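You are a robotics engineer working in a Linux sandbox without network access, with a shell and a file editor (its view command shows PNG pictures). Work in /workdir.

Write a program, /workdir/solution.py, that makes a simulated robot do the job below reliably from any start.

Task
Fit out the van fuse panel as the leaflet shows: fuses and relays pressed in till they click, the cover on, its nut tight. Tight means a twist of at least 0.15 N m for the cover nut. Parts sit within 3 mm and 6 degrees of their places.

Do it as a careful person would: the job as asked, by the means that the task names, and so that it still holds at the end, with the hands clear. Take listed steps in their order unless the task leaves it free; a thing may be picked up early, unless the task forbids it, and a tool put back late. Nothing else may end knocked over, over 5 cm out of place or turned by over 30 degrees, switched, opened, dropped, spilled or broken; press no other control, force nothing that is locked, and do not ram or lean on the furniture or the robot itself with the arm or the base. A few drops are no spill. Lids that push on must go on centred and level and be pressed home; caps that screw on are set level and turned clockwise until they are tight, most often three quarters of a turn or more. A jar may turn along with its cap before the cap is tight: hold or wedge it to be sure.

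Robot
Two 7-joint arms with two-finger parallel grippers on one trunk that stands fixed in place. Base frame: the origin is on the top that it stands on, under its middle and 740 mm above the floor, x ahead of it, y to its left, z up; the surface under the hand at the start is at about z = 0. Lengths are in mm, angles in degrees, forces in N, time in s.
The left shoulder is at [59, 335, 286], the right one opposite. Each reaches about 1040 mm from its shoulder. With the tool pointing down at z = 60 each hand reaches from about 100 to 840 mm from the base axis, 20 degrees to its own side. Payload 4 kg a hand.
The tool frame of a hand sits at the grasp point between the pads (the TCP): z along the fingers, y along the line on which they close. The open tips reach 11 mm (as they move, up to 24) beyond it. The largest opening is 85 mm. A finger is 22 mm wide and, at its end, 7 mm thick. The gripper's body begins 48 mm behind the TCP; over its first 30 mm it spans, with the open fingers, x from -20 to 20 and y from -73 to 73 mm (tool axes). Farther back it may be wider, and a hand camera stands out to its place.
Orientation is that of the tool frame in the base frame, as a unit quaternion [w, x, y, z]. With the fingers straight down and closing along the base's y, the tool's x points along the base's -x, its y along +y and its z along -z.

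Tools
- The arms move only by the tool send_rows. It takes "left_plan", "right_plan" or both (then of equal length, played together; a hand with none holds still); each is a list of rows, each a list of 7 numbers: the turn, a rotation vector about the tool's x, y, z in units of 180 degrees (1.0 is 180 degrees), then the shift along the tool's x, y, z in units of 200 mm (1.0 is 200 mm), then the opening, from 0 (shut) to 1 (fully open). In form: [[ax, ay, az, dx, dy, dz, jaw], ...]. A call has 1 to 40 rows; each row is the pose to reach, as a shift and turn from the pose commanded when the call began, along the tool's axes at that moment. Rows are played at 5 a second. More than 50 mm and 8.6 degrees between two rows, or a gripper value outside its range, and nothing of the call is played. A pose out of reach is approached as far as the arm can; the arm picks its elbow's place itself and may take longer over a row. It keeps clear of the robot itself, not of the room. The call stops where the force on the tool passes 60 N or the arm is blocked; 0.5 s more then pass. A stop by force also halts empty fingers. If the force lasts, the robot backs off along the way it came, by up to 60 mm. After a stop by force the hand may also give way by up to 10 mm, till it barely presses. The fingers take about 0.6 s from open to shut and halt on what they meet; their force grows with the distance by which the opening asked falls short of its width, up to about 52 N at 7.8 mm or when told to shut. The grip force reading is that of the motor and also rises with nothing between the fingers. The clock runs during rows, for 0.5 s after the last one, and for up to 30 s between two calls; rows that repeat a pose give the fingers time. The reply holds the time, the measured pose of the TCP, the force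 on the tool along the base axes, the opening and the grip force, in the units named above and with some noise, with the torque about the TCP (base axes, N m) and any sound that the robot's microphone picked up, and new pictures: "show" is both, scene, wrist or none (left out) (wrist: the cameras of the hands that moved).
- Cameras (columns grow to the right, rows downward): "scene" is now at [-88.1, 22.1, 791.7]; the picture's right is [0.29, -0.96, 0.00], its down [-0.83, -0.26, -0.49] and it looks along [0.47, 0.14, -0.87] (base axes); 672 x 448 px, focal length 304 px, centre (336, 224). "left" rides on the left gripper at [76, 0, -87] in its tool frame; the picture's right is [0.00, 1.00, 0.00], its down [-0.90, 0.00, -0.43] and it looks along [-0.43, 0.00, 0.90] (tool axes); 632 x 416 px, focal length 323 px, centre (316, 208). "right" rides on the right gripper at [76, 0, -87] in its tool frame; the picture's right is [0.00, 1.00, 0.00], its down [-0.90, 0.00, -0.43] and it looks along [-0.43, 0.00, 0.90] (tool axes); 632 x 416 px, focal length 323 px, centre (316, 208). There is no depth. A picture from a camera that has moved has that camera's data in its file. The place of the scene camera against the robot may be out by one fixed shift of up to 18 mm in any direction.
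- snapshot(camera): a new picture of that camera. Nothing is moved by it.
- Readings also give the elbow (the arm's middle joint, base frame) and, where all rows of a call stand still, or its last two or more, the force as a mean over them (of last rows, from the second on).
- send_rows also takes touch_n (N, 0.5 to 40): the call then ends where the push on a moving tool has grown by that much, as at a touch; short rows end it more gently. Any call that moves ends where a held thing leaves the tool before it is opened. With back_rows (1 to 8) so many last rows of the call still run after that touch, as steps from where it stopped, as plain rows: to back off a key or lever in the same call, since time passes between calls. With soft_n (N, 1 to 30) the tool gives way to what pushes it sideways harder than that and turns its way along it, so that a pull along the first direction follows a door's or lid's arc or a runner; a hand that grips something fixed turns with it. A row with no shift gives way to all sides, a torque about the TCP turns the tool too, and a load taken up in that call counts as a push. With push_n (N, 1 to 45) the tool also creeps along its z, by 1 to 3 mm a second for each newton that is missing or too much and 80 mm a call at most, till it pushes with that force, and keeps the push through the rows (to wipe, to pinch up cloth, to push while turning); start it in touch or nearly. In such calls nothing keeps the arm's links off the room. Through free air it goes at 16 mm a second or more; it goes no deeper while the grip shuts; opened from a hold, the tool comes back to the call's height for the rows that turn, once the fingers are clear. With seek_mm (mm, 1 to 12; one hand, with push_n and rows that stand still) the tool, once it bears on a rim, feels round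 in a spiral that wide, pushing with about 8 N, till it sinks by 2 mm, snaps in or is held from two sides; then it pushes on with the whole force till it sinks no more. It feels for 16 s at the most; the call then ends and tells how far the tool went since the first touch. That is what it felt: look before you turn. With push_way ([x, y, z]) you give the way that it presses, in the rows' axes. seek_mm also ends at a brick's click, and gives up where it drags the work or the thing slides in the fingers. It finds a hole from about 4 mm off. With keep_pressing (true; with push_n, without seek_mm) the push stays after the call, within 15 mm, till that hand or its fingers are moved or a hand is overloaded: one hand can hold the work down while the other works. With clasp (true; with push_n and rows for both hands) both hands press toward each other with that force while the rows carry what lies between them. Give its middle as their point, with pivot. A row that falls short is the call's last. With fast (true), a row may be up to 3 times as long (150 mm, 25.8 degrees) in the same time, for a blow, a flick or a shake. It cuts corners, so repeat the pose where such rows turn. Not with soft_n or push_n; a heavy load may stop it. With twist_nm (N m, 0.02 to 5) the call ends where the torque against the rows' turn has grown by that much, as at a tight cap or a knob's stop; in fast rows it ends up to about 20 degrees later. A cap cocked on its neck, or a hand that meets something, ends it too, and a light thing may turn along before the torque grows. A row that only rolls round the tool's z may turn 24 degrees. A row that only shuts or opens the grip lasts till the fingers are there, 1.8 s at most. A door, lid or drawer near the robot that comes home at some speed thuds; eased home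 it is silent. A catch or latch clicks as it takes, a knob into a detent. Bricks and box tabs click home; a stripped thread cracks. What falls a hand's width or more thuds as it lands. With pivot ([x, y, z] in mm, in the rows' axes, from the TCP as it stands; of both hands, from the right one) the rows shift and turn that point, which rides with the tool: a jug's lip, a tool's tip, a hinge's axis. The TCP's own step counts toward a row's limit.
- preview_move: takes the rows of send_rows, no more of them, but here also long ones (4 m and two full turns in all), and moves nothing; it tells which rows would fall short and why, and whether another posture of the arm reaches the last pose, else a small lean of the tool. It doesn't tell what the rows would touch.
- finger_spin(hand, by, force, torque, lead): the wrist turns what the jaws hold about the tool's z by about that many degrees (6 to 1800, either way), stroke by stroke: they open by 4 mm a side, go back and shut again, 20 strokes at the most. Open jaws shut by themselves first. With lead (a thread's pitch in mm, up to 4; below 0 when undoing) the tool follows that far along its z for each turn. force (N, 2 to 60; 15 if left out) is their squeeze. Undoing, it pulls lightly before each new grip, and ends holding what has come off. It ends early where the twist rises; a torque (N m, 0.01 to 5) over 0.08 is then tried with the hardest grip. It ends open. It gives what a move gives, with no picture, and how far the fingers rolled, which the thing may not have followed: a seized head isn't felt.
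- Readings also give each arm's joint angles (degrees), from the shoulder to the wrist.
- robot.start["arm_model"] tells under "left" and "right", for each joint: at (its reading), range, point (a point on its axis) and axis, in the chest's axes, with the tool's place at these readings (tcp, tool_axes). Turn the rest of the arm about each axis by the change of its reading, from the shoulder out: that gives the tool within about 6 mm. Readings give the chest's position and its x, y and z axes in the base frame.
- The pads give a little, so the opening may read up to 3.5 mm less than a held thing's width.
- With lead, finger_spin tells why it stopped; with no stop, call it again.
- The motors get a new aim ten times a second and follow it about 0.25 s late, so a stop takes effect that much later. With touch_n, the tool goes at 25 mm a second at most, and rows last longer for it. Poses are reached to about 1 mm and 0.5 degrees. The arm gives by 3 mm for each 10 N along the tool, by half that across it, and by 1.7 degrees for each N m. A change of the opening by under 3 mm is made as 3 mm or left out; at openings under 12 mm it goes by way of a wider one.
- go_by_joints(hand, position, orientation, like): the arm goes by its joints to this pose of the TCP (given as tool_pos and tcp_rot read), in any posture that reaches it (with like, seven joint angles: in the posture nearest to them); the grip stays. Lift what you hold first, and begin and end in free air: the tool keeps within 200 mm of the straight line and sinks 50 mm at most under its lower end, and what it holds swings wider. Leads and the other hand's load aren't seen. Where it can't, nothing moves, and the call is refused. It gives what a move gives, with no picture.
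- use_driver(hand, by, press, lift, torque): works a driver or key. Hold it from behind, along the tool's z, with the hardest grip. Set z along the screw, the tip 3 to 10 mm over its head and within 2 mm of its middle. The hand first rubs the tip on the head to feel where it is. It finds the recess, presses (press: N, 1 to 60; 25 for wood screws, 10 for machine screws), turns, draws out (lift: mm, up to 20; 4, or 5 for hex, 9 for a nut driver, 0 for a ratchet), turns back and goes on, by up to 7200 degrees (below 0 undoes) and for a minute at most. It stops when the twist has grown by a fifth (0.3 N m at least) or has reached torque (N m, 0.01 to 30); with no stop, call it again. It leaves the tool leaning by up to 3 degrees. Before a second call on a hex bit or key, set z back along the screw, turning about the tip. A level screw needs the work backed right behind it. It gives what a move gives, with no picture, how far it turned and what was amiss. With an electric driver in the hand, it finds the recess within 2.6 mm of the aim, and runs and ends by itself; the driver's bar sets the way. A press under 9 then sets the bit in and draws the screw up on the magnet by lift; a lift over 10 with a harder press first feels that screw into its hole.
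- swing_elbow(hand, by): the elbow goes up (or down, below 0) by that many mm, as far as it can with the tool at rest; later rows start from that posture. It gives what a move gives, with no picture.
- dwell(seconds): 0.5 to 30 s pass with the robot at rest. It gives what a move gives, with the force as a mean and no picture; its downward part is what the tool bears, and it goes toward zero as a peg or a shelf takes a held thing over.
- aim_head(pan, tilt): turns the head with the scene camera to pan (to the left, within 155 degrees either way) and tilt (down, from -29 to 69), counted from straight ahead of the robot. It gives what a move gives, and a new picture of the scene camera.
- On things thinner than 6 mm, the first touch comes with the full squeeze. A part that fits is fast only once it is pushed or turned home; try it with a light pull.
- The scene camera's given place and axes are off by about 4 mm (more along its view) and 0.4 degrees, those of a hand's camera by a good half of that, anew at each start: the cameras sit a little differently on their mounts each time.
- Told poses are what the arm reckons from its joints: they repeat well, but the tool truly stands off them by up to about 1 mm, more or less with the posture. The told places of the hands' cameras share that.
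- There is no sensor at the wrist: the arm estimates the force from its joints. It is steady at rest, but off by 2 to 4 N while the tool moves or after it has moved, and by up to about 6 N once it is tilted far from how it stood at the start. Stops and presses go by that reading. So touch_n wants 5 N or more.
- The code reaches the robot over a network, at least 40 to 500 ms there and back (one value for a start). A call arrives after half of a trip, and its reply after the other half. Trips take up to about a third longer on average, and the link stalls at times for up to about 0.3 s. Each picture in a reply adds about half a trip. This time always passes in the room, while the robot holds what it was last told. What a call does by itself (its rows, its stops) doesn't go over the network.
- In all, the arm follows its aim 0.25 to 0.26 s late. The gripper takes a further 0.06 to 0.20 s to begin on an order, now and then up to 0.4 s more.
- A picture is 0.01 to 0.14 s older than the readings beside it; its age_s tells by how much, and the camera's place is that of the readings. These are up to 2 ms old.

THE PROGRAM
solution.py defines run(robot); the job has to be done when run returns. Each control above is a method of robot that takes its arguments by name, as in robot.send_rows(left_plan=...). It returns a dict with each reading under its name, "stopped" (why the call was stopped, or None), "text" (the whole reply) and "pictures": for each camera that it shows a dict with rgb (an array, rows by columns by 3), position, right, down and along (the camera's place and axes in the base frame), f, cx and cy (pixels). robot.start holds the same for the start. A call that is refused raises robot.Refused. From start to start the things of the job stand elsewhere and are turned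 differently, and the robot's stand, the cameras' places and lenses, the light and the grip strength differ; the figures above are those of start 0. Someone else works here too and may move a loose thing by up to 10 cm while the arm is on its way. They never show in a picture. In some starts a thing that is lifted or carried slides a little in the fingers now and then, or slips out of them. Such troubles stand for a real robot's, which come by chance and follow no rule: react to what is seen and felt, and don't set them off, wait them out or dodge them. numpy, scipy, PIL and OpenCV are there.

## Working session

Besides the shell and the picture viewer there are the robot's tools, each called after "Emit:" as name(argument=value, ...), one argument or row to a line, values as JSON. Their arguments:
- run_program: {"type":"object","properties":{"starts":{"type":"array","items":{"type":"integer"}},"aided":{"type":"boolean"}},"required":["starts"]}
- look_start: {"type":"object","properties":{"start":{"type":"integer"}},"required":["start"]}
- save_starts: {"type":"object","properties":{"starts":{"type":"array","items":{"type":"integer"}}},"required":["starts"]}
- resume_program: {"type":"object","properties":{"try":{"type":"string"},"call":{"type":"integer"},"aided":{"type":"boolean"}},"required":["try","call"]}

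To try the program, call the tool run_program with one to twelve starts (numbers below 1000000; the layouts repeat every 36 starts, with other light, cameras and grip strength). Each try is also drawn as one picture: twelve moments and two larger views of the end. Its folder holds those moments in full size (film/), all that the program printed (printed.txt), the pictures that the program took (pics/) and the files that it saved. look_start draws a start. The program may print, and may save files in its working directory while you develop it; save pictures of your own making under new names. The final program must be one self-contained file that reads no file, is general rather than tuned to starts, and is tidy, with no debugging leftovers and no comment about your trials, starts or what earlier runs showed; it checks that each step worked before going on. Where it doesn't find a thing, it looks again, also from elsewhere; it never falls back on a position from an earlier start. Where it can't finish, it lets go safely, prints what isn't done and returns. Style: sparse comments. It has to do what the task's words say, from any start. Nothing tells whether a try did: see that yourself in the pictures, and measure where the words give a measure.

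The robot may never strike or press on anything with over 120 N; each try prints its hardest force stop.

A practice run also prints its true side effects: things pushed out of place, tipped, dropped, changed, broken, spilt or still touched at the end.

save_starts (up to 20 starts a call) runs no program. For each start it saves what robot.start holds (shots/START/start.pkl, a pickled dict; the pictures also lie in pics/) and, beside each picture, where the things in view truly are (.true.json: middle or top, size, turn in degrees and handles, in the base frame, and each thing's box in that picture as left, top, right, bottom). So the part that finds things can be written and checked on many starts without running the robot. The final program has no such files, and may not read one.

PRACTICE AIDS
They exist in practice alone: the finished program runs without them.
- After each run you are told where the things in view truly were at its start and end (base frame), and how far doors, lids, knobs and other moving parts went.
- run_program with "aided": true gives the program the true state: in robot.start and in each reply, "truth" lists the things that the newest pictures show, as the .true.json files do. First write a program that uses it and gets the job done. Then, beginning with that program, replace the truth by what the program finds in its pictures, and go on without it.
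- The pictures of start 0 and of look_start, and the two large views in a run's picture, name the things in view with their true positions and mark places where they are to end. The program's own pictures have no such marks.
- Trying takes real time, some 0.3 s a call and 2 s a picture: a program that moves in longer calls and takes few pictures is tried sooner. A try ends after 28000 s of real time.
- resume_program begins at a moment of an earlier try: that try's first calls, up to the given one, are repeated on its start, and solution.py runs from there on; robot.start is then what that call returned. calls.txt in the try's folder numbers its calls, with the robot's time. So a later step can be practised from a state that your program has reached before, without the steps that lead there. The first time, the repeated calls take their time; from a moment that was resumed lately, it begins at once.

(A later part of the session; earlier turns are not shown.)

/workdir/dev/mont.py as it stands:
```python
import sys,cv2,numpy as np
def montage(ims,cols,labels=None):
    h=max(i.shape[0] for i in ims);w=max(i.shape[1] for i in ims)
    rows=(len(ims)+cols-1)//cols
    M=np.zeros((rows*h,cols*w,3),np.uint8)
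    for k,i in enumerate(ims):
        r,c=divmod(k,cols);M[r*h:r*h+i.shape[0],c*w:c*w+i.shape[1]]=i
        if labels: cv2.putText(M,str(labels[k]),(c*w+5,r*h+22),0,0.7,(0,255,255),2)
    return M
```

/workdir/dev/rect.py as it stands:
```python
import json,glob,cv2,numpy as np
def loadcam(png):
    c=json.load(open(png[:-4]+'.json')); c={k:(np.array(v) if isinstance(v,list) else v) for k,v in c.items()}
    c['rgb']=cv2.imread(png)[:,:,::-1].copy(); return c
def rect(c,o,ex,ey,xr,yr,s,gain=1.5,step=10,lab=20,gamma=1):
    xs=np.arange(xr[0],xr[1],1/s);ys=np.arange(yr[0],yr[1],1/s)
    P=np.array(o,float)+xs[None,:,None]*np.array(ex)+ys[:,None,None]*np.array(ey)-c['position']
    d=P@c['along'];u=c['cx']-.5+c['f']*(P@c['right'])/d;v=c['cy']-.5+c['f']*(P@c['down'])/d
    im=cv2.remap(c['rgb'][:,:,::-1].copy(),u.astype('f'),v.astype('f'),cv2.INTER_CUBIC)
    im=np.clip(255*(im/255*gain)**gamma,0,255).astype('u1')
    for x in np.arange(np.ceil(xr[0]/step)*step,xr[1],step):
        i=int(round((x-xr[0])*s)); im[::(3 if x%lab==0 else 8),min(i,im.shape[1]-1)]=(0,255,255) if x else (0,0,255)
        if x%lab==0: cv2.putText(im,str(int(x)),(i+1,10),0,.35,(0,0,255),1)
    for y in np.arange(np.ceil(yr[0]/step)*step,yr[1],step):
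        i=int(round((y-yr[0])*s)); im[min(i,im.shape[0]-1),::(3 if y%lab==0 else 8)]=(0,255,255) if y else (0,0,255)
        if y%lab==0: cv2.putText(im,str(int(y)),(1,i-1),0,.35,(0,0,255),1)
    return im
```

```bash
cd /workdir/dev; cat src/80_job.py
```

```text
# The leaflet's steps: what goes where along the panel.
STEPS = [("yellow fuse", -72), ("green fuse", -48), ("yellow fuse", -24), ("orange fuse", 24), ("red fuse", 48),
         ("blue fuse", 72), ("relay", -112), ("relay", 112), ("cover", 0), ("nut", 0)]
# Height when seated, how far above that it stops if it misses its hole, the play that frees it from the fingers,
# and the forces with which the fingers can push it.
Fit = collections.namedtuple("Fit", "height rim play forces")
FITS = {FUSE: Fit(POCKET_FLOOR + 10.65, 12.7, 4.3, (33, 33)), RELAY: Fit(POCKET_FLOOR + 12.5, 11, 6, (33, 38, 38)),
        COVER: Fit(LEDGE, 18, 14, ()), NUT: Fit(STUD_TOP - 3, 10, 9, ())}
NUT_WIDTH, NUT_TWIST, NUT_LEAD = 24.4, 0.3, 1.0
USELESS = 400  # the cost of a grip that serves only to lay a part elsewhere


def seats(model, x):
    """The places of a part in the panel's frame that count as the same."""
    return [flat(x, 0, yaw, FITS[model].height) for yaw in range(0, 360, 30 if model is NUT else 180)]


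def grasps(thing):
    """Tool poses that take a resting thing, each with a cost and the width between the pads."""
    model, pose = thing.model, thing.pose
    heights = pose(model.corners)[:, 2]
    axes = {COVER: [Y], NUT: [turn(Z, yaw) @ X for yaw in range(0, 180, 30)] + [Z]}.get(model, [X, Y, Z])
    shifts = {COVER: (20, 40), NUT: (6,)}.get(model, (5, 10, 14))
    for axis in axes:
        closing, extent = pose.R @ axis, model.corners @ axis
        if abs(closing[2]) > 0.6:
            continue
        middle = pose(model.body.middle + axis * (extent.max() + extent.min()) / 2)
        level = unit(np.cross(closing, Z))
        down = np.cross(closing, level)
        lows = sorted({max(heights.min() + 1, heights.max() - depth) for depth in (18, 10)})
        length = np.ptp(pose(model.body.corners()) @ level)
        for tilt, shift, low in itertools.product(range(-60, 61, 15), (0, *shifts, *np.negative(shifts)), lows):
            a = np.radians(tilt)
            way = np.cos(a) * down + np.sin(a) * level
            tip = middle + (shift + 11 * np.sign(a) * (np.cos(a) - np.cos(2 * a))) * level
            tip += down * (low + 11 * abs(np.sin(a)) + 7 * abs(closing[2]) - middle[2]) / down[2]
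            cost = 0.7 * abs(tilt) + 45 * abs(shift) / shifts[-1] + 4 * (low - lows[0]) + 60 * abs(closing[2])
            if abs(shift) < length / 2 + 4:
                for side in (closing, -closing):
                    yield cost, frame(tip, way, side).back(tip_reach(np.ptp(extent))), np.ptp(extent)


def head_grips(model, tilt):
    """Grips from the head's side, by which a small part can be set in."""
    overlap = {FUSE: 9, RELAY: 11, NUT: 10}[model]
    for side, a in itertools.product((X, -X, Y, -Y), np.radians(sorted({tilt, -tilt}))):
        level = np.cross(side, Z)
        tip = (model.body.half[2] - overlap + 5 * abs(np.sin(a))) * Z + 8 * np.sin(a) * level
        yield frame(tip, np.sin(a) * level - np.cos(a) * Z, side).back(tip_reach(2 * abs(model.body.half @ side))).inv


def hands_apart(model, given, taken):
    """Whether a second hand can take this grip while the first holds the thing by that."""
    first, second = Room(hand_blocks(Pose(), span(model, given))), given * taken.inv
    skin = second(hand_skin(round(span(model, taken) + 12)))
    balls = placed(WRIST_BALLS, second)
    return first.gap(np.vstack([skin, skin - 25 * second.R[:, 2]]), 10).min() > 1.5 \
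        and (first.gap(balls[:, :3]) - balls[:, 3]).min() > 8


class Fitter(Mover):
    """Does the job. `slot` is the place along the panel that is being fitted, `hint` where its part was last known."""

    def __init__(self, robot):
        super().__init__(robot)
        self.slot, self.hint = None, None

    def seatings(self, arm, thing, grip):
        """The strokes that put the thing, held by this grip, into its seat; each has the seat for its index."""
        model, room = thing.model, self.room(thing)
        opening, lift = span(model, grip) + FITS[model].play, (100 if model is COVER else 80) * Z
        ends = [(seat, self.panel.pose * seat * grip.inv) for seat in seats(model, self.slot)]
        ends = [(seat, end, hand_gap(room, end, opening, lift)) for seat, end in ends if end.R[2, 2] < -0.66]
        ends = [(seat, end, 10 * max(0, 2 - gap) + 100 * (end.R[2, 2] > -0.8)) for seat, end, gap in ends if gap > -1]
        found = self.strokes(arm, [(end.shifted(lift), end) for _, end, _ in ends], opening, placed(model.balls, grip), thing)
        return sorted((s._replace(cost=s.cost + ends[s.index][2], index=ends[s.index][0]) for s in found), key=lambda s: s.cost)

    def taker_grips(self, taker, thing):
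        """The most upright grips by which this hand could set the thing in, each with its cost."""
        for tilt in (0, 15, 30) if thing.model is not COVER else ():
            grips = [(strokes[0].cost + tilt, grip) for grip in head_grips(thing.model, tilt)
                     if (strokes := self.seatings(taker, thing, grip))]
            if grips:
                return grips
        return []

    def plan_pick(self, thing):
        """The best stroke for picking the thing up, with the opening for its index."""
        room, best = self.room(thing), None
        ready = {arm: self.taker_grips(self.other(arm), thing) for arm in self.arms}
        candidates = list(grasps(thing))
        for least, most in ((0, 25), (25, 50), (50, 999)):
            if best and best.cost < least + 130:
                break
            clear = []
            for cost, end, width in candidates:
                for play in (14, 6) if least <= cost < most else ():
                    gap = hand_gap(room, end, min(width + play, FULL_OPEN), -80 * end.R[:, 2])
                    if gap > 1.5:
                        clear.append((cost + 4 * (14 - play) + 4 * max(0, 2.4 - gap), end, width + play))
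                        break
            for arm in self.arms:
                found = self.strokes(arm, [(end.back(80), end) for _, end, _ in clear], max(arm.width, 44), None, thing)
                for stroke in sorted(cheapest(found), key=lambda s: s.cost + clear[s.index][0]):
                    cost, grip = stroke.cost + clear[stroke.index][0], stroke.end.inv * thing.pose
                    if best and cost >= best.cost:
                        break
                    ways = [0.4 * max(0, way.cost - 50) + 80 * (way.end.R[2, 2] > -0.8) for way in self.seatings(arm, thing, grip)]
                    cost += min(ways or [20 + 0.4 * extra for extra, taken in ready[arm] if hands_apart(thing.model, grip, taken)],
                                default=USELESS)
                    if not best or cost < best.cost:
                        best = stroke._replace(cost=cost, index=clear[stroke.index][2])
        return best

    def reluctance(self, thing):
        """Of like parts, one that lies on the panel comes first, one that is only dimly seen last."""
        return 300 * max(0, 0.4 - thing.sharp * thing.fit) - 500 * (Room(self.panel.blocks()).gap(thing.pose.p) < 25)

    def pick(self, name):
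        hover = None
        for _ in range(10):
            self.find(name, self.hint)
            plans = [(self.plan_pick(thing), thing) for thing in self.named(name)[:3]]
            plan, thing = min(plans, key=lambda p: p[0].cost + self.reluctance(p[1]) if p[0] else 1e9)
            self.hint = thing.pose.p
            there = plan and hover and hover.arm is plan.arm and np.abs(plan.q_start - plan.arm.q).max() < 45 \
                and np.less(hover.start.apart(plan.start), (35, 32)).all()
            if there and (thing.sure or thing.studied):
                return self.grasp(plan, thing)
            if plan and not there:
                self.goto(plan)
                self.notice(self.look(plan.arm))
                hover = plan
            elif thing.studied:
                thing.studied = False
                break
            else:
                self.study(name, thing.pose.p)
                hover = None
        raise Failed(f"there is no way to take the {name}")

    def grasp(self, plan, thing):
        arm, grip = plan.arm, plan.end.inv * thing.pose
        width, thing.studied = span(thing.model, grip), False
        self.move(arm, plan.start, plan.end.back(45), jaw=plan.index, step=12, hold=0)
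        self.move(arm, plan.end, step=5, touch_n=10)
        if arm.pose.apart(plan.end)[0] < 3:
            self.move(arm, jaw=width - 3 if thing.model is COVER else 0, hold=3)
            arm.held, arm.grip = thing, arm.pose.inv * thing.pose
            arm.grip.p[1] = grip.p[1]
            if arm.holds():
                self.move(arm, arm.aim.shifted(10 * Z), plan.start, step=10)
                return
            arm.held = None
            self.move(arm, jaw=plan.index, hold=3)
        self.move(arm, plan.start, step=12)
        raise Failed(f"the {thing.name} wasn't where the fingers went")

    def plan_meeting(self, giver, grips):
        """The giver's stroke to where the other hand can take the thing by one of these grips."""
        taker, thing = self.other(giver), giver.held
        side = np.sign(giver.chain.points[0, 1])
        upright = frame((0, 0, 0), Z, np.cross(Z, giver.grip.R[2] + 0.01 * X)).R.T
        best = np.inf, None
        for z, enough in ((150, 170), (260, 230), (380, np.inf)):
            turns = [turn(Z, yaw - 90 * side) @ turn(Y, lean) @ upright for yaw, lean in grid((-60, -30, 0, 30, 60), (30, 55, 85))]
            places = [Pose((x, y, z), R) for x, y in grid((240, 340, 440), (-110, 0, 110)) for R in turns]
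            pairs = [(end.back(60), end) for end in (place * giver.grip.inv for place in places)]
            gives = cheapest(self.strokes(giver, pairs, giver.width + 14, giver.load(), dip=40))[:45]
            for extra, grip in grips:
                ends = [places[give.index] * grip.inv for give in gives]
                for take in self.strokes(taker, [(end.back(60), end) for end in ends], span(thing.model, grip) + 12, dip=40):
                    cost = extra + take.cost + gives[take.index].cost
                    if cost < best[0] and self.arms_apart(gives[take.index], take):
                        best = cost, gives[take.index]
            if best[0] < enough:
                return best[1]
        raise Failed("the hands can't meet")

    @staticmethod
    def arms_apart(one, other):
        a, b = (s.arm.balls([s.q_start, s.q_end]).transpose(1, 0, 2) for s in (one, other))
        return min(ball_gap(p[:ARM_END].reshape(-1, 4), q.reshape(-1, 4)) for p, q in ((a, b), (b, a))) > 25

    def hand_over(self, giver, grips):
        taker, thing = self.other(giver), giver.held
        give = self.plan_meeting(giver, grips)
        self.goto(give._replace(start=give.end, q_start=give.q_end))
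        self.gauge(giver)
        grips = [(extra, grip) for extra, grip in grips if hands_apart(thing.model, giver.grip, grip)]
        opening = max([span(thing.model, grip) + 12 for _, grip in grips], default=0)
        takes = self.strokes(taker, [(end.back(60), end) for end in (thing.pose * grip.inv for _, grip in grips)], opening)
        takes.sort(key=lambda take: take.cost + grips[take.index][0])
        take = next((take for take in takes if self.arms_apart(give, take)), None)
        if not take:
            raise Failed(f"the {thing.name} lies awry in the hand")
        grip = grips[take.index][1]
        width = span(thing.model, grip)
        self.travel(take)
        self.move(taker, take.end.back(25), jaw=width + 12, step=10, hold=3)
        self.move(taker, take.end, step=5, touch_n=10)
        if taker.pose.apart(take.end)[0] < 3 and giver.holds():
            self.move(taker, jaw=0, hold=3)
            if abs(taker.width - width) < 3:
                giver.held, taker.held, taker.grip = None, thing, grip
                self.move(giver, jaw=giver.width + 14, hold=3)
                self.move(giver, give.start, step=12)
                return
            self.move(taker, jaw=width + 12, hold=3)
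        self.move(taker, take.start, step=12)
        raise Failed(f"the {taker.name} hand didn't get the {thing.name}")

    def insert(self, stroke, troubles):
        arm, thing = stroke.arm, stroke.arm.held
        fit = FITS[thing.model]
        self.goto(stroke)
        seat = self.panel_in(self.gauge(arm)) * stroke.index
        home, opening = seat * arm.grip.inv, arm.width + fit.play
        if hand_gap(self.room(), home, opening, 60 * Z) < -1.5 or home.apart(stroke.end)[1] > 20:
            raise Failed(f"the {thing.name} lies awry in the hand")
        self.move(arm, home.shifted(stroke.start.p - stroke.end.p), step=12, hold=0)
        self.move(arm, home.shifted((fit.rim + 9) * Z), step=5, touch_n=12)
        self.keep(arm)
        if arm.pose.p[2] > home.p[2] + fit.rim + 12 or not self.enter(arm, home, fit, 4 + 1.5 * troubles):
            self.move(arm, arm.pose.shifted(25 * Z), stroke.start, step=8)
            raise Failed(f"the {thing.name} didn't go home")
        self.move(arm, jaw=opening, hold=3)
        arm.held, thing.pose = None, seat
        self.move(arm, arm.aim.shifted(25 * Z), step=10)
        thing.fitted = not fit.forces or self.snapped or self.press(arm, thing)
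        self.move(arm, stroke.start, step=12)
        if not thing.fitted:
            raise Failed(f"the {thing.name} doesn't click")

    def enter(self, arm, home, fit, seek):
        """Lower the held thing into its seat, feeling for the way in if need be; tells whether it has found it."""
        self.snapped = False
        self.move(arm, home, step=2, touch_n=7)
        mouth = home.p[2] + np.clip(arm.pose.p[2] - home.p[2] - 2.2, fit.rim - 3.5, fit.rim - 1.2)
        for options in ({"hold": 7}, {"hold": 4, "seek_mm": seek}):
            if arm.pose.p[2] > mouth and not self.snapped:
                self.push(arm, 21 if fit.forces else 7, **options)
        inside = arm.pose.p[2] < mouth
        for newtons in (8, 11):
            if inside and not fit.forces and arm.pose.p[2] > home.p[2] + 2.5:
                rocked = [arm.aim.nudged(np.r_[0, 0, 0, 0, 0, np.radians(0.7 * k)]) for k in (0, 1, 2, 1, 0, -1, -2, -1, 0)]
                self.push(arm, newtons, *rocked, hold=5)
        self.drive(arm, fit.forces if inside else ())
        if inside and arm.held.model is NUT:
            self.move(arm, arm.aim.shifted(-5 * Z), step=1, touch_n=6)
            if arm.pose.p[2] < home.p[2] - 3.2:  # with its collar up, the nut slips past the thread
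                arm.grip = frame(arm.grip.p, -arm.grip.R[:, 2], Y)
                return False
        return self.snapped or inside if fit.forces else arm.pose.p[2] < home.p[2] + 2.5

    def drive(self, arm, forces, more=0):
        """Press with one force after the other till it clicks, giving way and stirring to free a jam; then ease off."""
        shift = np.zeros(3)
        for k, newtons in enumerate(forces):
            if not self.snapped:
                step = 0.25 * arm.force * (1, 1, 0) * (k > 0)
                ring = [arm.aim.shifted(step + 2 * turn(Z, a) @ X) for a in range(0, 361, 30) if k]
                self.push(arm, newtons, *ring, arm.aim.shifted(step), hold=4 if k else 8)
                shift += step
        if more and not self.snapped:
            self.move(arm, arm.aim.shifted(-GIVE * more * Z), step=1, hold=3)
        if arm.force[2] > 6:
            self.push(arm, 3, arm.aim.shifted(-shift), hold=6)

    def feel(self, arm, point):
        """Come down on the point with the shut fingers until they touch; gives the tool's height for the point itself."""
        R = arm.aim.R
        end = Pose(point - R @ (-11 * np.clip(5 * R[2, 0], -1, 1), 0, tip_reach(0)), R)
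        self.move(arm, end.shifted(16 * Z), jaw=0, step=10, hold=4)
        self.move(arm, end.shifted(-3 * Z), step=2, touch_n=8)
        return end.p[2]

    def press(self, arm, thing):
        """Press a fuse or relay home by its head; tells whether it is."""
        for more in (0, 9):
            home = self.feel(arm, thing.pose(thing.model.body.half * Z))
            if arm.pose.p[2] < home - 2:
                return False
            self.drive(arm, (45, 45), more)
            height = arm.pose.p[2] - home
            self.move(arm, arm.pose.shifted(15 * Z), step=8)
            if self.snapped:
                return True
        return abs(height) < 1

    def layings(self, arm, opening):
        """Strokes that lay the held thing on a free spot, first those where the hands reach it well."""
        model, grip, room = arm.held.model, arm.grip, self.room()
        flips = [np.eye(3), turn(Z, 180)] + [turn(X, 180)] * (model is NUT)
        R = min((model.rests[0][0] @ flip @ grip.R.T for flip in flips), key=lambda R: R[2, 2])
        R = turn(np.cross(R[:, 2], -Z) + 1e-9, max(0, np.degrees(np.arccos(np.clip(-R[2, 2], -1, 1))) - 50)) @ R
        lowest = (np.vstack([grip(model.corners), hand_skin(round(arm.width))]) @ R[2]).min()
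        reach = cdist(self.cells, [a.foot[0].p * (1, 1, 0) for a in self.free])
        costs = (np.maximum(340 - reach, 0) + np.maximum(reach - 600, 0)).sum(1) + 0.1 * norm(self.cells - arm.pose.p)
        costs += 4 * np.maximum(85 - room.gap(self.cells + 8 * Z), 0) + 4 * np.maximum(90 - self.inset(self.cells), 0)
        costs += 100 * np.maximum(0.6 - self.seen, 0) + 300 * (norm(self.cells - self.hint) < 60)
        for _ in range(25):
            spot, ends = self.cells[costs.argmin()], []
            costs[norm(self.cells - spot) < 50] = np.inf
            for yaw in range(0, 360, 30 if model is not COVER else 15):
                turned = turn(Z, yaw) @ R
                end = Pose(spot - (turned @ grip.p) * (1, 1, 0) + (1.5 - lowest) * Z, turned)
                balls = placed(model.balls, end * grip)
                if (room.gap(balls[:, :3]) - balls[:, 3]).min() > 4 and self.inset(balls).min() > 45 \
                        and hand_gap(room, end, opening + 10, -80 * turned[:, 2]) > 1.5:
                    ends.append(end)
            yield from cheapest(self.strokes(arm, [(end.back(80), end) for end in ends], opening, arm.load()))

    def put_down(self, arm):
        """Lay the held thing on the table, if possible so that it can be taken from there to its seat."""
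        thing, grip, opening = arm.held, arm.grip, min(arm.width + 14, FULL_OPEN)
        options = []
        for stroke in itertools.islice(self.layings(arm, opening), 40):
            plan = self.plan_pick(Thing(thing.name, thing.model, stroke.end * grip))
            options.append((plan.cost if plan else np.inf, stroke))
            if min(cost for cost, _ in options) < 100 + 8 * len(options):
                break
        if not options:
            raise Failed(f"there is no room to put the {thing.name} down")
        stroke = min(options, key=lambda option: option[0])[1]
        self.goto(stroke)
        self.notice(self.look(arm))
        balls = placed(thing.model.balls, stroke.end * grip)
        if (self.room().gap(balls[:, :3]) - balls[:, 3]).min() < 0 or hand_gap(self.room(), stroke.end, opening, 0 * Z) < 1:
            raise Failed("the spot isn't free")
        self.move(arm, stroke.end.back(25), step=12, hold=0)
        self.move(arm, stroke.end, step=3, touch_n=8)
        self.move(arm, jaw=opening, hold=3)
        arm.held, thing.sharp, self.hint = None, 0.3, thing.pose.p
        self.move(arm, stroke.start, step=12)

    def lose(self, arm):
        """Look for a thing that has left the hand."""
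        thing, self.hint = arm.held, arm.held.pose.p * (1, 1, 0)
        self.things.remove(thing)
        arm.held, self.seen[:], self.refuted, self.guesses = None, 0, [], [(thing.name, self.hint)]
        number = len(self.named(thing.name)) + 1
        self.move(arm, jaw=60, hold=3)
        self.notice(self.look(arm))
        self.notice(self.look())
        self.find(thing.name, self.hint, number)

    def fit(self, name, slot):
        self.slot, self.hint, self.misses, troubles = slot, self.panel.pose.p, [], 0
        for _ in range(40):
            arm = next((arm for arm in self.arms if arm.held), None)
            try:
                if arm and not arm.holds():
                    self.call("dwell", seconds=1.5)
                if arm is None:
                    self.pick(name)
                elif arm.width < arm.jaw + 1.5:
                    self.lose(arm)
                elif troubles > (0 if name == "cover" else 2) or not arm.holds():
                    self.put_down(arm)
                    if slot:
                        self.study(name, self.panel.pose((slot, 0, BLOCK_TOP)))
                elif strokes := self.seatings(arm, arm.held, arm.grip):
                    return self.insert(strokes[0], troubles)
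                elif grips := [(extra, grip) for extra, grip in self.taker_grips(self.other(arm), arm.held)
                               if hands_apart(arm.held.model, arm.grip, grip)]:
                    self.hand_over(arm, grips)
                else:
                    self.put_down(arm)
                troubles = 0
            except Failed as trouble:
                print(f"{trouble}; trying again")
                troubles += 1
                self.misses.append(self.attempt)
                if troubles % 3 == 0:
                    self.scan()
        raise Stuck(f"the {name} couldn't be fitted")

    def plan_turning(self, nut):
        """The best stroke down to the nut, with the angle by which the hand can roll from there for its index."""
        ends = [Pose(nut.pose.p + (tip_reach(NUT_WIDTH) - 3) * Z, turn(Z, yaw) @ DOWN) for yaw in range(0, 360, 30)]
        room, options = self.room(nut), []
        for arm in self.arms:
            found = self.strokes(arm, [(end.back(70), end) for end in ends], 40, None, nut)
            Q, R, good, sweeps = np.array([s.q_end for s in found]), np.array([s.end.R for s in found]), True, 0
            for angle in range(15, 166, 15) if found else ():
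                Q, reached = arm.chain.settle(Q, ends[0].p, R @ turn(Z, angle), 3)
                good &= reached & (arm.chain.slack(Q) > 8) & (room.clearance(arm.balls(Q)[:, :WRIST_END]) > 8)
                sweeps += 15 * good
            options += [s._replace(cost=s.cost - sweeps[k], index=int(sweeps[k]) - 15) for k, s in enumerate(found)]
        options = [stroke for stroke in options if stroke.index >= 30]
        if not options:
            raise Failed("no hand can turn the nut")
        return min(options, key=lambda s: s.cost)

    def tighten(self, nut):
        stroke = self.plan_turning(nut)
        arm, sweep = stroke.arm, stroke.index
        self.goto(stroke, [(*stroke.end((0, 0, -120)), 125)])
        stud = self.panel_in(self.look(arm))(STUD_TOP * Z)
        end = Pose((*stud[:2], stroke.end.p[2]), stroke.end.R)
        self.move(arm, end.back(25), jaw=38, step=12, hold=2)
        self.move(arm, end, step=4, touch_n=10)
        try:
            for turned in range(0, 3600, sweep):
                if arm.width < 30:
                    self.move(arm, jaw=38, hold=2)
                self.move(arm, end.back(-min(NUT_LEAD * turned / 360, 5)), jaw=38)
                stop = self.call("finger_spin", hand=arm.name, by=sweep, force=20, torque=NUT_TWIST, lead=NUT_LEAD)["stopped"]
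                arm.aim = arm.pose
                if arm.width < NUT_WIDTH - 5:
                    self.things.remove(nut)
                    self.seen[:], self.refuted = 0, []
                    raise Failed("the nut has come off")
                if stop:
                    break
            self.move(arm, jaw=40, hold=3)
            self.move(arm, arm.aim.shifted(25 * Z), step=12)
            if "twist" not in (stop or "") or self.feel(arm, stud) + 2 < arm.pose.p[2]:
                raise Failed("the nut isn't tight on the cover")
        finally:
            self.move(arm, arm.pose.shifted(60 * Z), step=12)

    def secure(self):
        for _ in range(4):
            if not any(thing.name == "nut" and thing.fitted for thing in self.things):
                self.fit("nut", 0)
            try:
                return self.tighten(next(thing for thing in self.things if thing.name == "nut" and thing.fitted))
            except Failed as trouble:
                print(f"{trouble}; trying again")
                self.misses.append(self.attempt)
        raise Stuck("the nut couldn't be tightened")

    def retire(self):
        """Let go of whatever is held and take the hands clear."""
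        for arm in self.arms:
            for _ in range(4):
                try:
                    if arm.held:
                        self.put_down(arm)
                    self.park(arm, np.array([(*self.panel.pose.p, 200)]))
                    break
                except Failed as trouble:
                    print(trouble)
                    self.misses.append(self.attempt)


def run(robot):
    fitter = Fitter(robot)
    left = [f"{name} at {slot} mm" if slot else name for name, slot in STEPS] + ["tightening the nut"]
    try:
        fitter.survey()
        for step in STEPS:
            fitter.fit(*step)
            left.pop(0)
        fitter.secure()
        left.pop(0)
    except (Failed, Stuck) as trouble:
        print(trouble)
    except Exception as error:
        print(f"unforeseen trouble: {error!r}")
    if fitter.named("panel"):
        fitter.retire()
    print("Not done: " + ", ".join(left) if left else "The panel is fitted out.")
```

```bash
cd /workdir/dev; export OMP_NUM_THREADS=1 OPENBLAS_NUM_THREADS=1; cat m5.py; cat mock.py; cat data.py; cat mk.sh; cat exp/d1.py; cat exp/d3_body.py exp/d4_body.py; cat q.sh
```

```text
import mock
from mock import *
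class M(Mock):
    def travel(self,stroke,path=None):
        b=stroke.arm.balls([stroke.q_start,stroke.q_end]); lee=self.room().leeway(b)
        e=self.robot.exposed; self.robot.deep=(0,); super().travel(stroke,path)
        if self.robot.exposed>e or lee.min()<0: builtins.print('   ',[f.name for f in traceback.extract_stack()[-5:-1]],stroke.arm.name,'target',lee.min().round(),lee.min(0).argmin(),'steps',self.robot.exposed-e,self.robot.deep[:4],flush=True)
    def park(self,arm,avoid):
        e=self.robot.exposed; self.robot.deep=(0,); super().park(arm,avoid)
        if self.robot.exposed>e: builtins.print('    park',arm.name,'steps',self.robot.exposed-e,self.robot.deep[:4],flush=True)
for s in eval(sys.argv[1]):
    R=mock.R=MockRobot(s); F=M(R); R.F=F; builtins.print(s)
    F.survey()
    for step in STEPS:
        try: F.fit(*step)
        except Stuck as e: builtins.print('STUCK',e)
    F.secure(); F.retire(); builtins.print('   ',[x for x in R.log if x[0]=='<' or x=='PUT'])
from data import *
import time,traceback
class MockRobot:
    class Refused(Exception): pass
    def __init__(self,s):
        self.start,_,A=load(s); self.truth=[true_thing(t) for t in A if t['name']!='brown fuse']
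        self.ch={h:Chain(self.start,h) for h in HANDS}
        self.q={h:np.array(self.start[h+'_joint angles'],float) for h in HANDS}
        self.pose={h:self.ch[h].tool(self.q[h]) for h in HANDS}
        self.w={h:85.2 for h in HANDS}; self.t=0; self.n=0; self.pics=0; self.F=None; self.log=[]; self.worst=99; self.spins=0; self.exposed=0; self.deep=(0,)
    def reply(self,text='',stopped=None):
        r={'text':text,'stopped':stopped,'clock':self.t}; self.n+=1
        for h in HANDS:
            x,y,z,w=Rotation.from_matrix(self.pose[h].R).as_quat()
            r.update({h+'_tool_pos':self.pose[h].p,h+'_tcp_rot':[w,x,y,z],h+'_joint angles':self.q[h].copy(),h+'_width':self.w[h],h+'_wrist_force':[0,0,0]})
        return r
    def send_rows(self,left_plan=None,right_plan=None,**o):
        h='left' if left_plan else 'right'; rows=left_plan or right_plan; P=self.pose[h]
        assert len(rows)<=40,len(rows)
        if o.get('touch_n')==6:
            self.flips=getattr(self,'flips',0)+1
            if self.flips>int(os.environ.get('FLIP',0)): return self.reply()
        for r in rows:
            T=P*Pose(np.array(r[3:6])*200,Rotation.from_rotvec(np.array(r[:3])*np.pi).as_matrix())
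            Q,ok=self.ch[h].settle([self.q[h]],T.p,T.R)
            if not ok[0]:
                if self.ch[h].slack(Q)[0]<-3 or self.ch[h].tool(Q[0]).apart(T)[0]>2: self.log.append(f'SHORT {h} slack {self.ch[h].slack(Q)[0]:.0f}'); break
            self.q[h]=Q[0]; self.pose[h]=T
        self.t+=len(rows)*0.2+0.5
        jaw=rows[-1][6]*85.2; arm=self.F.arms[HANDS.index(h)]
        near=[t for t in self.F.things if t.model in FITS and norm(t.pose(t.model.body.middle)-self.pose[h]((0,0,20)))<(60 if t.model is COVER else 24) and not (t.fitted and t.model is not NUT)]
        self.w[h]=jaw
        if arm.held: self.w[h]=max(jaw,span(arm.held.model,arm.grip))
        elif near: 
            t=min(near,key=lambda t:norm(t.pose.p-self.pose[h]((0,0,20)))); self.w[h]=max(jaw,span(t.model,self.pose[h].inv*t.pose))
        return self.reply('heard: snap' if 'push_n' in o else '')
    def go_by_joints(self,hand,position,orientation,like):
        w,*v=orientation; T=Pose(position,Rotation.from_quat([*v,w]).as_matrix())
        self.t+=1+np.abs(like-self.q[hand]).max()/50
        arm=self.F.arms[HANDS.index(hand)]; b=arm.balls(like)[0]; lee=self.F.room().leeway(b)
        if lee.min()<0:
            self.exposed+=1
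            if lee.min()<self.deep[0]: self.deep=(round(lee.min()),hand[0],int(lee.argmin()),self.F.panel.pose.inv(b[lee.argmin(),:3]).round(),self.n)
            if VERB: builtins.print(hand,round(lee.min()),lee.argmin(),self.F.panel.pose.inv(b[lee.argmin(),:3]).round(),self.F.panel.pose.inv(b[[8,14,18],:3]).round().tolist())
        self.q[hand]=np.array(like); self.pose[hand]=T
        return self.reply()
    def finger_spin(self,hand,**k):
        self.spins+=1; self.w[hand]=36; return self.reply(stopped='twist' if self.spins>2 else None)
class Mock(Fitter):
    def look(self,arm=None):
        self.robot.pics+=1
        class V: pass
        v=V(); v.arm=arm; return v
    def notice(self,view):
        for t in self.things: t.sure=True
    def gauge(self,arm): self.keep(arm); return self.look(arm)
    def panel_in(self,view): return self.panel.pose
    def survey(self):
        V=[self.view(self.robot.start['pictures'][c],a) for c,a in zip(('scene','left','right'),[None]+self.arms)]
        self.lay_out(V); self.chart(V,LARGE); self.seen[:]=1
        T=self.robot.truth; names={t.name for t in T}
        P=self.panel; yaw=round(yaw_of(P.pose.R[:,0])/45)*45; P.pose=flat(*P.pose.p[:2],yaw)
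        for t in T:
            if t.name in('fuse holder','relay holder'): P.pose=t.pose*Pose(R=np.eye(3)) ; P.pose=flat(*t.pose.p[:2],yaw)*Pose((350 if 'fuse' in t.name else -260,35,0))
        self.things=[P]+T
        if 'leaflet' not in names: self.chart(V,['leaflet'])
        for n,x in (('fuse holder',-350),('relay holder',260)):
            if n not in names: self.things.append(Thing(n,LARGE[n][0],P.pose*Pose((x,-35,0)),9,1))
        self.fence()
        for arm in self.free: self.look_at(self.panel.pose((0, 0, BLOCK_TOP)), 270, self.panel.pose(PANEL.corners), (), [arm])
    def scan(self): self.stand_aside()
    def find(self,name,near,number=1):
        if not self.named(name): raise Stuck('hidden')
    def grasp(self,plan,thing):
        self.robot.log.append(f'{plan.arm.name[0].upper()}{plan.cost:.0f}/t{np.degrees(np.arccos(-plan.end.R[2,2].clip(-1,1))):.0f}/w{plan.index-span(thing.model,plan.end.inv*thing.pose):.0f}'); super().grasp(plan,thing)
    def put_down(self,arm): self.robot.log.append('PUT'); super().put_down(arm)
    def park(self,arm,avoid): self.robot.log.append('p'); super().park(arm,avoid)
    def plan_meeting(self,g,grips):
        s=super().plan_meeting(g,grips); self.robot.log.append(f'm{(s.end*g.grip).p[2]:.0f}'); return s
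    def plan_turning(self,nut):
        s=super().plan_turning(nut); self.robot.log.append(f'sweep{s.index}'); return s
    def feel(self,arm,point):
        return super().feel(arm,point)
    def insert(self,stroke,seek): self.robot.log.append(f'i{stroke.arm.name[0].upper()}{stroke.cost:.0f}/t{np.degrees(np.arccos(-stroke.end.R[2,2].clip(-1,1))):.0f}'); super().insert(stroke,seek)
def print(*a):
    if R: R.log.append('<'+' '.join(map(str,a))+'>')
import builtins,data,dl
dl.print=print
R=None; VERB=len(sys.argv)>2
if __name__=='__main__':
  for s in eval(sys.argv[1]):
    R=MockRobot(s); F=Mock(R); R.F=F; t0=time.time()
    try:
        F.survey()
        for step in STEPS:
            R.log.append('| '+step[0][:3])
            try: F.fit(*step)
            except Stuck as e:
                R.log.append(f'STUCK({e})')
                for a in F.arms:
                    if a.held: F.things.remove(a.held); a.held=None
        F.secure(); F.retire()
    except Exception as e: R.log.append('EXC '+traceback.format_exc()[-700:])
    builtins.print(s,f'cpu {time.time()-t0:.0f}s sim {R.t:.0f}s calls {R.n} pics {R.pics} exposed {R.exposed} deep {R.deep}',' '.join(R.log)[:1500],flush=True)
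from dl import *
exec(open('/workdir/dev/exp/common.py').read())
def load(s):
    st=pickle.load(open(f'/workdir/shots/{s}/start.pkl','rb'))
    T={c:json.load(open(f'/workdir/shots/{s}/pics/000_{c}.true.json'))['things'] for c in ('scene','left','right')}
    allt={}
    for c in T:
        for t in T[c]: allt[(t['name'],tuple(t['centre']))]=t
    return st,T,list(allt.values())
def panel_guess(things):
    h=[t for t in things if t['name']=='fuse holder']; r=[t for t in things if t['name']=='relay holder']
    return h,r
class Rob:
    class Refused(Exception): pass
def setup(s,cls=None):
    S,T,A=load(s); r=Rob(); r.start=S; D=(cls or Scene)(r)
    V=[D.view(S['pictures'][c],a) for c,a in zip(('scene','left','right'),[None]+D.arms)]
    return D,V,[true_thing(t) for t in A]
def yawerr(a,b,sym): return (yaw_of(a)-yaw_of(b)+sym/2)%sym-sym/2
def boxes(im,v,things,col,s=1):
    for t in things:
        bs=t.model.boxes
        if t.model is LEAFLET: segs=[(np.array((x,y,0.)),np.array((x,38,265.))) for x in(-210,210) for y in(-96,96)]+[(np.array((-210,y,z)),np.array((210,y,z))) for y,z in((96,0.),(-96,0.),(38,265.))]
        else: segs=[e[:2] for b in (bs if t.model in(FUSE,RELAY) else [t.model.body]) for e in b.edges()]
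        for a,b in segs:
            P=t.pose(np.array([a,b]))
            if v.pose.inv(P)[:,2].min()<20: continue
            uv=((v.project(P)+.5)*s-.5)*16
            cv2.line(im,*[tuple(int(c) for c in np.clip(u,-99999,99999)) for u in uv],col,1,cv2.LINE_AA,4)
    return im
def pic(v,s=1): return cv2.resize(np.clip(v.colour[:,:,::-1]*110,0,255).astype('u1'),None,fx=s,fy=s,interpolation=cv2.INTER_CUBIC)
MODELS={**{k:v[0] for k,v in SMALL.items()},**{k:v[0] for k,v in LARGE.items()}}
class Replay:
    def __init__(self,run,cls=None):
        d=(glob.glob(f'/workdir/runs/{run}')+glob.glob(f'/workdir/runs/{run}*'))[0]; self.s=int(d.split('start')[-1]); self.rec=pickle.load(open(d+'/records.pkl','rb'))
        r=Rob(); r.start=load(self.s%36)[0]; self.D=(cls or Fitter)(r)
    def at(self,i,fixes=None):
        r=self.rec[i]; D=self.D; D.things=[]
        for t in r['things']:
            x=Thing(t['name'],MODELS[t['name']],Pose(*t['pose']),t['sharp'],t['fit']); x.fitted=t['fitted']; x.studied=t.get('studied',False); D.things.append(x)
        for l,f in zip([D.head]+[a.lens for a in D.arms],fixes or r['fixes']): l.fix=Pose(*f)
        D.head.shift=r.get('shift',np.zeros(3))
        for a,s in zip(D.arms,r['arms']):
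            a.q,a.pose,a.width=s['q'],Pose(*s['pose']),s['width']; a.aim=a.pose; a.held=None if s['held'] is None else D.things[s['held']]; a.grip=s['grip'] and Pose(*s['grip'])
        if r['table'] is not None and D.cells is None and i>5:
            D.table=r['table']; D.cells=CELLS[D.inset(CELLS)>0]; D.seen=np.zeros(len(D.cells))
        D.slot=r['slot']; pic=dict(r['pic']); pic['rgb']=cv2.imdecode(pic['rgb'],1)
        v=D.view(pic,r['arm'] and D.arms[HANDS.index(r['arm'])]); v.truth=r['truth']; v.n=r['n']; v.raw=Pose(pic['position'],v.told.R); return v
#!/bin/bash
# mk.sh exp  -> solution.py = src + common + exp
cd /workdir; cat dev/src/[1-8]*.py dev/exp/common.py dev/exp/$1.py > solution.py

import time as _time
_Fitter=Fitter
import builtins
_LOG=[]
def print(*a):
    import traceback
    _LOG.append(' '.join(map(str,a))+(traceback.format_exc() if 'unforeseen' in str(a[0]) else ''))
def _yawerr(a,b,sym): return (yaw_of(a)-yaw_of(b)+sym/2)%sym-sym/2
class Fitter(_Fitter):
    clock=0; ncall=0; truth=[]
    def call(self,control,**a):
        try: r=super().call(control,**a)
        except Failed as e:
            self.say('REFUSED',e,{k:np.round(v,1) for k,v in a.items() if k in('like','position')},[x.q for x in self.arms]); raise
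        self.clock=r.get('clock',self.clock); self.ncall+=1
        if r.get('truth') is not None and r.get('pictures'): self.truth=r['truth']
        extra=[l for l in r.get('text','').split('\n') if 'joints allow' not in l and not any(l.startswith(k) for k in('left_','right_','clock','chest','head pan','picture')) and l.strip()]
        if r.get('stopped') or (extra and control!='snapshot') or 'push_n' in a:
            h=a.get('hand') or ('left' if 'left_plan' in a else 'right'); arm=self.arms[HANDS.index(h)]
            self.say('   .',control,h,{k:v for k,v in a.items() if k.endswith(('_n','_mm'))},'p',arm.pose.p,'F',arm.force,'w',arm.width,'|',' | '.join(extra).replace('the force on the tool changed by as much as was asked; the commanded pose now lies on the row\'s line, as far along as the tool got','touch')[:300])
        return r
    def say(self,*a): print(f'[{self.ncall} {self.clock:.0f}s]',*a)
    def err(self,t):
        T=[true_thing(x) for x in self.truth if x['name']!='brown fuse']
        T=[x for x in T if x.name==t.name]
        if not T: return 'no truth'
        x=min(T,key=lambda x:norm(x.pose.p-t.pose.p))
        ax=2 if t.model in(FUSE,RELAY) and abs(x.pose.R[2,2])<0.7 else 0
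        return f'd {t.pose.p-x.pose.p} yaw {_yawerr(t.pose.R[:,ax],x.pose.R[:,ax],360 if ax==2 else 180):.1f}'
    def listing(self):
        for t in self.things:
            if not t.fitted: self.say('      ',t.name,t.pose.p,f'up {t.pose.R[2].round(1)} sharp {t.sharp:.2f} fit {t.fit:.2f}',self.err(t))
    def survey(self):
        self.truth=self.robot.start.get('truth',[])
        t=_time.process_time(); super().survey(); self.truth=self.robot.start.get('truth',[])
        self.say('survey cpu',_time.process_time()-t,'panel',self.panel.pose.p,yaw_of(self.panel.pose.R[:,0]))
        for l in [self.head]+[a.lens for a in self.arms]: self.say('   fix',l.fix.p,np.degrees(l.fix.rotvec))
        self.listing()
    def fit(self,name,slot):
        self.say('=== FIT',name,slot); super().fit(name,slot)
    def grasp(self,plan,thing):
        self.say('grasp',thing.name,plan.arm.name,f'cost {plan.cost:.0f} tilt {np.degrees(np.arccos(-plan.end.R[2,2].clip(-1,1))):.0f} open {plan.index:.0f} sharp {thing.sharp:.2f} fit {thing.fit:.2f} up {thing.pose.R[2].round(1)}',thing.pose.p,self.err(thing))
        super().grasp(plan,thing); self.say('   width',plan.arm.width)
    def gauge(self,a):
        g=a.grip; v=super().gauge(a); h=a.grip; t=a.held
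        T=[x for x in self.truth if x['name']=={'relay':'plug-in relay','nut':'cover nut','cover':'fuse cover'}.get(t.name,t.name)]
        c=(a.pose*g)((t.model.corners.min(0)+t.model.corners.max(0))/2)
        d=T and min(((np.array(x['centre'])-c)@a.pose.R for x in T),key=norm)
        if h is not g or (T and norm(d)>2.2): self.say('gauge',a.name,*(('SLID',h.p-g.p,np.degrees(Pose(R=h.R@g.R.T).rotvec)) if h is not g else ()),'w',a.width,'| true shift',d,'down',-Z@a.pose.R)
        return v
    def study(self,name,point):
        self.say('STUDY',name,point); super().study(name,point)
        for t in self.named(name): self.say('      ',t.name,t.pose.p,f'up {t.pose.R[2].round(2)} sharp {t.sharp:.2f} fit {t.fit:.2f} studied {t.studied}',self.err(t))
    def press(self,arm,thing): self.say('PRESS'); return super().press(arm,thing)
    def scan(self): self.say('SCAN'); super().scan(); self.listing()
    def panel_in(self,view):
        p=super().panel_in(view); d=self.panel.pose.inv*p
        self.say('panel_in',d.p,np.degrees(d.rotvec[2]).round(2)); return p
    def hand_over(self,giver,grips):
        self.say('hand_over',giver.name); super().hand_over(giver,grips); self.say('   width',self.other(giver).width)
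    def insert(self,stroke,seek):
        self.say('insert',stroke.arm.name); super().insert(stroke,seek); self.say('   done')
    def put_down(self,arm): self.say('PUT_DOWN',arm.name); super().put_down(arm)
    def lose(self,arm): self.say('LOSE',arm.name,arm.held.pose.p,'panel frame',self.panel.pose.inv(arm.held.pose.p)); super().lose(arm)
    def park(self,arm,avoid): self.say('park',arm.name); super().park(arm,avoid)
    def look_at(self,point,*a,**k): self.say('look_at',np.array(point)); return super().look_at(point,*a,**k)
    def tighten(self,nut): self.say('tighten'); super().tighten(nut)
    def swing(self,arm,q,target=None):
        q0=arm.q
        try: ok=super().swing(arm,q,target)
        except Failed as e:
            if 'posture' in str(e): self.say('POSTURE from',q0,'to',q,'at',arm.q)
            raise
        if not ok: self.say('BUMP',arm.name,'from',q0,'to',q,'at',arm.q,arm.pose.apart(target or arm.chain.tool(q)),self.back and self.panel.pose.inv(arm.balls(arm.q)[0,[8,14,18],:3]).round().tolist())
        return ok
    records=[]
    def view(self,picture,arm=None):
        v=super().view(picture,arm)
        pic=dict(picture); pic['rgb']=cv2.imencode('.png',np.ascontiguousarray(picture['rgb']))[1]
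        P=lambda p:None if p is None else (p.p,p.R)
        import sys; f=sys._getframe(1); stack=[]
        while f and len(stack)<6: stack.append(f.f_code.co_name); f=f.f_back
        self.records.append(dict(n=self.ncall,pic=pic,arm=arm and arm.name,stack=stack,truth=self.truth,slot=getattr(self,'slot',None),
            shift=self.head.shift.copy(),fixes=[P(l.fix) for l in [self.head]+[a.lens for a in self.arms]],
            arms=[dict(q=a.q,pose=P(a.pose),width=a.width,grip=P(a.grip),held=a.held and self.things.index(a.held)) for a in self.arms],
            things=[dict(name=t.name,pose=P(t.pose),sharp=t.sharp,fit=t.fit,fitted=t.fitted,studied=t.studied) for t in self.things],table=self.table))
        return v
_run=run
def run(robot):
    try: _run(robot)
    finally:
        pickle.dump(Fitter.records,open('records.pkl','wb')); open('log.txt','w').write('\n'.join(_LOG)+'\n')
        builtins.print(sum('trying again' in l for l in _LOG),'retries;',_LOG[-1][:200])
_Fitter2=Fitter
INJECT=('fuse','relay','nut')
class Fitter(_Fitter2):
    due=None
    def fit(self,name,slot):
        self.dice=getattr(self,'dice',None) or np.random.default_rng(int(abs(self.robot.start['pictures']['scene']['rgb'].astype(int).sum())))
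        self.armed=any(k in name for k in INJECT) and (name,slot) not in getattr(self,'had',[]); self.had=getattr(self,'had',[])+[(name,slot)]
        self.due=None; super().fit(name,slot)
    def grasp(self,plan,thing):
        super().grasp(plan,thing)
        if self.armed: self.armed=False; self.due=self.dice.choice(['swing','insert_swing','hover','low'],p=[.3,.35,.25,.1]); self.phase='swing'
    def insert(self,stroke,t):
        self.phase='insert_swing'
        if self.due=='swing': self.due='insert_swing'
        super().insert(stroke,t)
    def drop(self,arm):
        self.say('DROP',self.due,arm.held.name,arm.held.pose.p,'panel frame',self.panel.pose.inv(arm.held.pose.p)); self.due=None
        jaw=arm.jaw; self.move(arm,jaw=arm.width+8,hold=2); self.move(arm,jaw=jaw,hold=3)
        raise Failed('something fell')
    def swing(self,arm,q,target=None):
        if arm.held and self.due==self.phase and self.due and target is not None:
            super().swing(arm,arm.q+(q-arm.q)*self.dice.uniform(0.15,0.98)); self.drop(arm)
        return super().swing(arm,q,target)
    def gauge(self,arm):
        if self.due in('hover','insert_swing') and self.phase=='insert_swing': self.drop(arm)
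        return super().gauge(arm)
    def enter(self,arm,*a):
        if self.due: self.drop(arm)
        return super().enter(arm,*a)
_Fitter3=Fitter
STEPS[:]=STEPS[-2:]
INJECT=('cover',)
class Fitter(_Fitter3):
    fooled=False
    def grasp(self,plan,thing):
        super().grasp(plan,thing)
        if thing.name=='nut' and not self.fooled:
            self.fooled=True; arm=plan.arm; arm.grip=frame(arm.grip.p,-arm.grip.R[:,2],Y); self.say('FOOLED')
    def enter(self,arm,home,*a):
        r=super().enter(arm,home,*a); self.say('enter',r,arm.pose.p[2]-home.p[2],[(t['centre'],t['tilt']) for t in self.truth if t['name']=='cover nut']); return r
#!/bin/bash
# q.sh run [width] : terse log
python3 /workdir/dev/p.py $1 'park|panel_in|width|look_at|fix|finger_spin|hand_over|insert (l|r)|done|LOSE|something fell;|studied False|\]        [a-z ]+\[[^]]*\] up \[[^]]*\] sharp [0-9.]+ fit [0-9.]+ (d|no)|push_n|touch$|gauge [a-z]+ w' | awk '/FIT/{f=1} f' | sed -E 's/ +/ /g; s/ sharp [0-9.]+//; s/; trying again//' | cut -c1-${2:-130} | uniq -c | sed -E 's/^ +1 //'
```

```bash
cd /workdir/dev; export OMP_NUM_THREADS=1 OPENBLAS_NUM_THREADS=1; cat dl.py; (timeout 550 python3 m5.py '(4,5,7,13)' > a1.txt 2>&1 &) ; timeout 550 python3 m5.py '(15,16,22,35)' > a2.txt 2>&1; sleep 5; cat a1.txt a2.txt
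```

```text
import glob,json,pickle,sys,os
sys.path.insert(0,'/workdir/dev')
from mont import montage
from rect import loadcam,rect
for _f in sorted(glob.glob('/workdir/dev/src/*.py')): exec(compile(open(_f).read(),_f,'exec'))
np.set_printoptions(precision=2,suppress=True,linewidth=200)
def draw(view,items,s=2,gain=1.5,crop=None,col=(0,0,255)):
    im=cv2.resize(np.clip(view.rgb[:,:,::-1]*gain,0,255).astype('u1'),None,fx=s,fy=s,interpolation=cv2.INTER_CUBIC)
    al=[]
    for shape,pose in items:
        seen,_=shape.visible(pose.inv(view.pose.p)); P=pose(shape.points[seen]);
        uv=(view.project(P)+.5)*s-.5; al.append(uv)
        for u,v in uv:
            if 0<=u<im.shape[1]-1 and 0<=v<im.shape[0]-1: im[int(round(v)),int(round(u))]=col; im[int(round(v))+0,int(round(u))+(s>2)]=col
    if crop:
        c=np.vstack(al).mean(0).astype(int) if len(np.vstack(al)) else (0,0)
        im=cv2.getRectSubPix(im,(crop,crop),(float(c[0]),float(c[1])))
    return im
4
    []
5
    park right steps 12 (-54, 'r', 8, array([ 93., 362., 679.]))
    ['<module>', 'fit', 'hand_over'] right target -17.0 5 steps 6 (-17, 'r', 5, array([ 65., 309., 374.]))
    ['<no way for the right arm; trying again>', '<no way for the right arm; trying again>']
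7
    ['<module>', 'survey', 'look_at', 'goto'] right target 59.0 2 steps 1 (-9, 'r', 8, array([ 70., 306., 663.]))
    []
13
    ['<module>', 'fit', 'hand_over'] right target -34.0 14 steps 4 (-34, 'r', 14, array([150., 328., 492.]))
    ['fit', 'insert', 'insert', 'goto'] right target 136.0 6 steps 1 (-6, 'r', 14, array([125., 299., 441.]))
    []
15
    ['fit', 'insert', 'insert', 'goto'] right target 23.0 8 steps 17 (-19, 'r', 8, array([423., 288., 668.]))
    []
16
    ['<module>', 'survey', 'look_at', 'goto'] left target 1.0 14 steps 18 (-8, 'l', 19, array([-127.,  315.,  467.]))
    ['<module>', 'survey', 'look_at', 'goto'] right target 40.0 14 steps 53 (-36, 'r', 19, array([332., 344., 449.]))
    []
22
    ['<module>', 'survey', 'look_at', 'goto'] left target 48.0 14 steps 22 (-88, 'l', 19, array([-205.,  404.,  381.]))
    ['<module>', 'survey', 'look_at', 'goto'] right target 9.0 14 steps 39 (-35, 'r', 19, array([293., 351., 409.]))
    ['PUT']
35
    ['<module>', 'survey', 'look_at', 'goto'] left target 36.0 14 steps 27 (-88, 'l', 19, array([-205.,  393.,  407.]))
    []
```

```bash
cd /workdir/dev; export OMP_NUM_THREADS=1 OPENBLAS_NUM_THREADS=1; cat t8.py; cat exp/common.py; ls ../runs | tail -20; du -sh ../runs; df -h /workdir | tail -1; tail -3 ../runs/037_start39/log.txt; tail -3 ../runs/037_start56/log.txt
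```

```text
from data import *
ims=[]
for run in ('038_start2','038_start6','038_start10'):
    R=Replay(run); idx=[i for i,r in enumerate(R.rec) if 'lose' in r['stack'] or 'study' in r['stack'] and r['slot'] is not None]
    idx=[i for i in idx if R.rec[i]['arm']][:3]; print(run,[(i,R.rec[i]['n']) for i in idx],[t for t in R.rec[idx[0]]['truth'] if t['name']=='fuse cover'])
    row=[pic(R.at(i)) for i in idx]; ims.append(np.hstack(row+[row[0]*0]*(3-len(row))))
    del R
cv2.imwrite('/workdir/view/a.png',np.vstack(ims))

import pickle
np.set_printoptions(precision=2, suppress=True, linewidth=200)
def true_thing(t):
    n=t["name"]; c=np.array(t["centre"]); d=turn(Z,t["yaw"])@X
    if "holder" in n:
        m=FUSE_HOLDER if "fuse" in n else RELAY_HOLDER
        return Thing(n,m,flat(c[0],c[1],t["yaw"]),9,1)
    if n=="fuse cover": return Thing("cover",COVER,flat(c[0],c[1],t["yaw"],c[2]-18),9,1)
    if n=="cover nut": return Thing("nut",NUT,flat(c[0],c[1],0,c[2]),9,1)
    if n=="leaflet": return Thing(n,LEAFLET,flat(c[0],c[1],t["yaw"]),9,1)
    m=RELAY if "relay" in n else FUSE; n="relay" if "relay" in n else n
    mid=m.boxes[1].half[2]
    if t["tilt"]<45: return Thing(n,m,flat(c[0],c[1],t["yaw"],c[2]+mid),9,1)
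    p=c-d*mid; p[2]=m.body.half[0]
    return Thing(n,m,frame(p,-d,np.cross(-d,Z)),9,1)
def rep(D,arm,tag,r=None):
    print(tag,arm.name,'pos',arm.pose.p,'off',arm.aim.inv(arm.pose.p),'F',arm.force,'w',arm.width, (r or {}).get(arm.name+'_finger_force'),'t',(r or {}).get('clock'),(r or {}).get('stopped'))
    if r: 
        extra=[l for l in r['text'].split('\n') if not any(l.startswith(k) for k in('left_','right_','clock','chest','head pan','picture'))]
        if extra: print('   ',' | '.join(extra)[:600])
def tr(D,arm,n):
    r=D.call('snapshot',camera=arm.name)
    for t in r.get('truth',[]):
        if n in t['name'] and 'holder' not in t['name']: print('   ',t['name'],t['centre'],t['yaw'],t['tilt'],arm.pose.p)
032_start35
032_start5
033_start3
033_start31
033_start5
034_start3
034_start31
034_start5
035_start32
036_start19
036_start3
036_start32
037_start39
037_start47
037_start56
037_start68
038_start10
038_start2
038_start6
038_start9
2.1G	../runs
/dev/vda        252G  3.7G   78G   5% /
[450 1258s] park left
[451 1262s] park right
The panel is fitted out.
[360 1010s] park left
[362 1017s] park right
The panel is fitted out.
```

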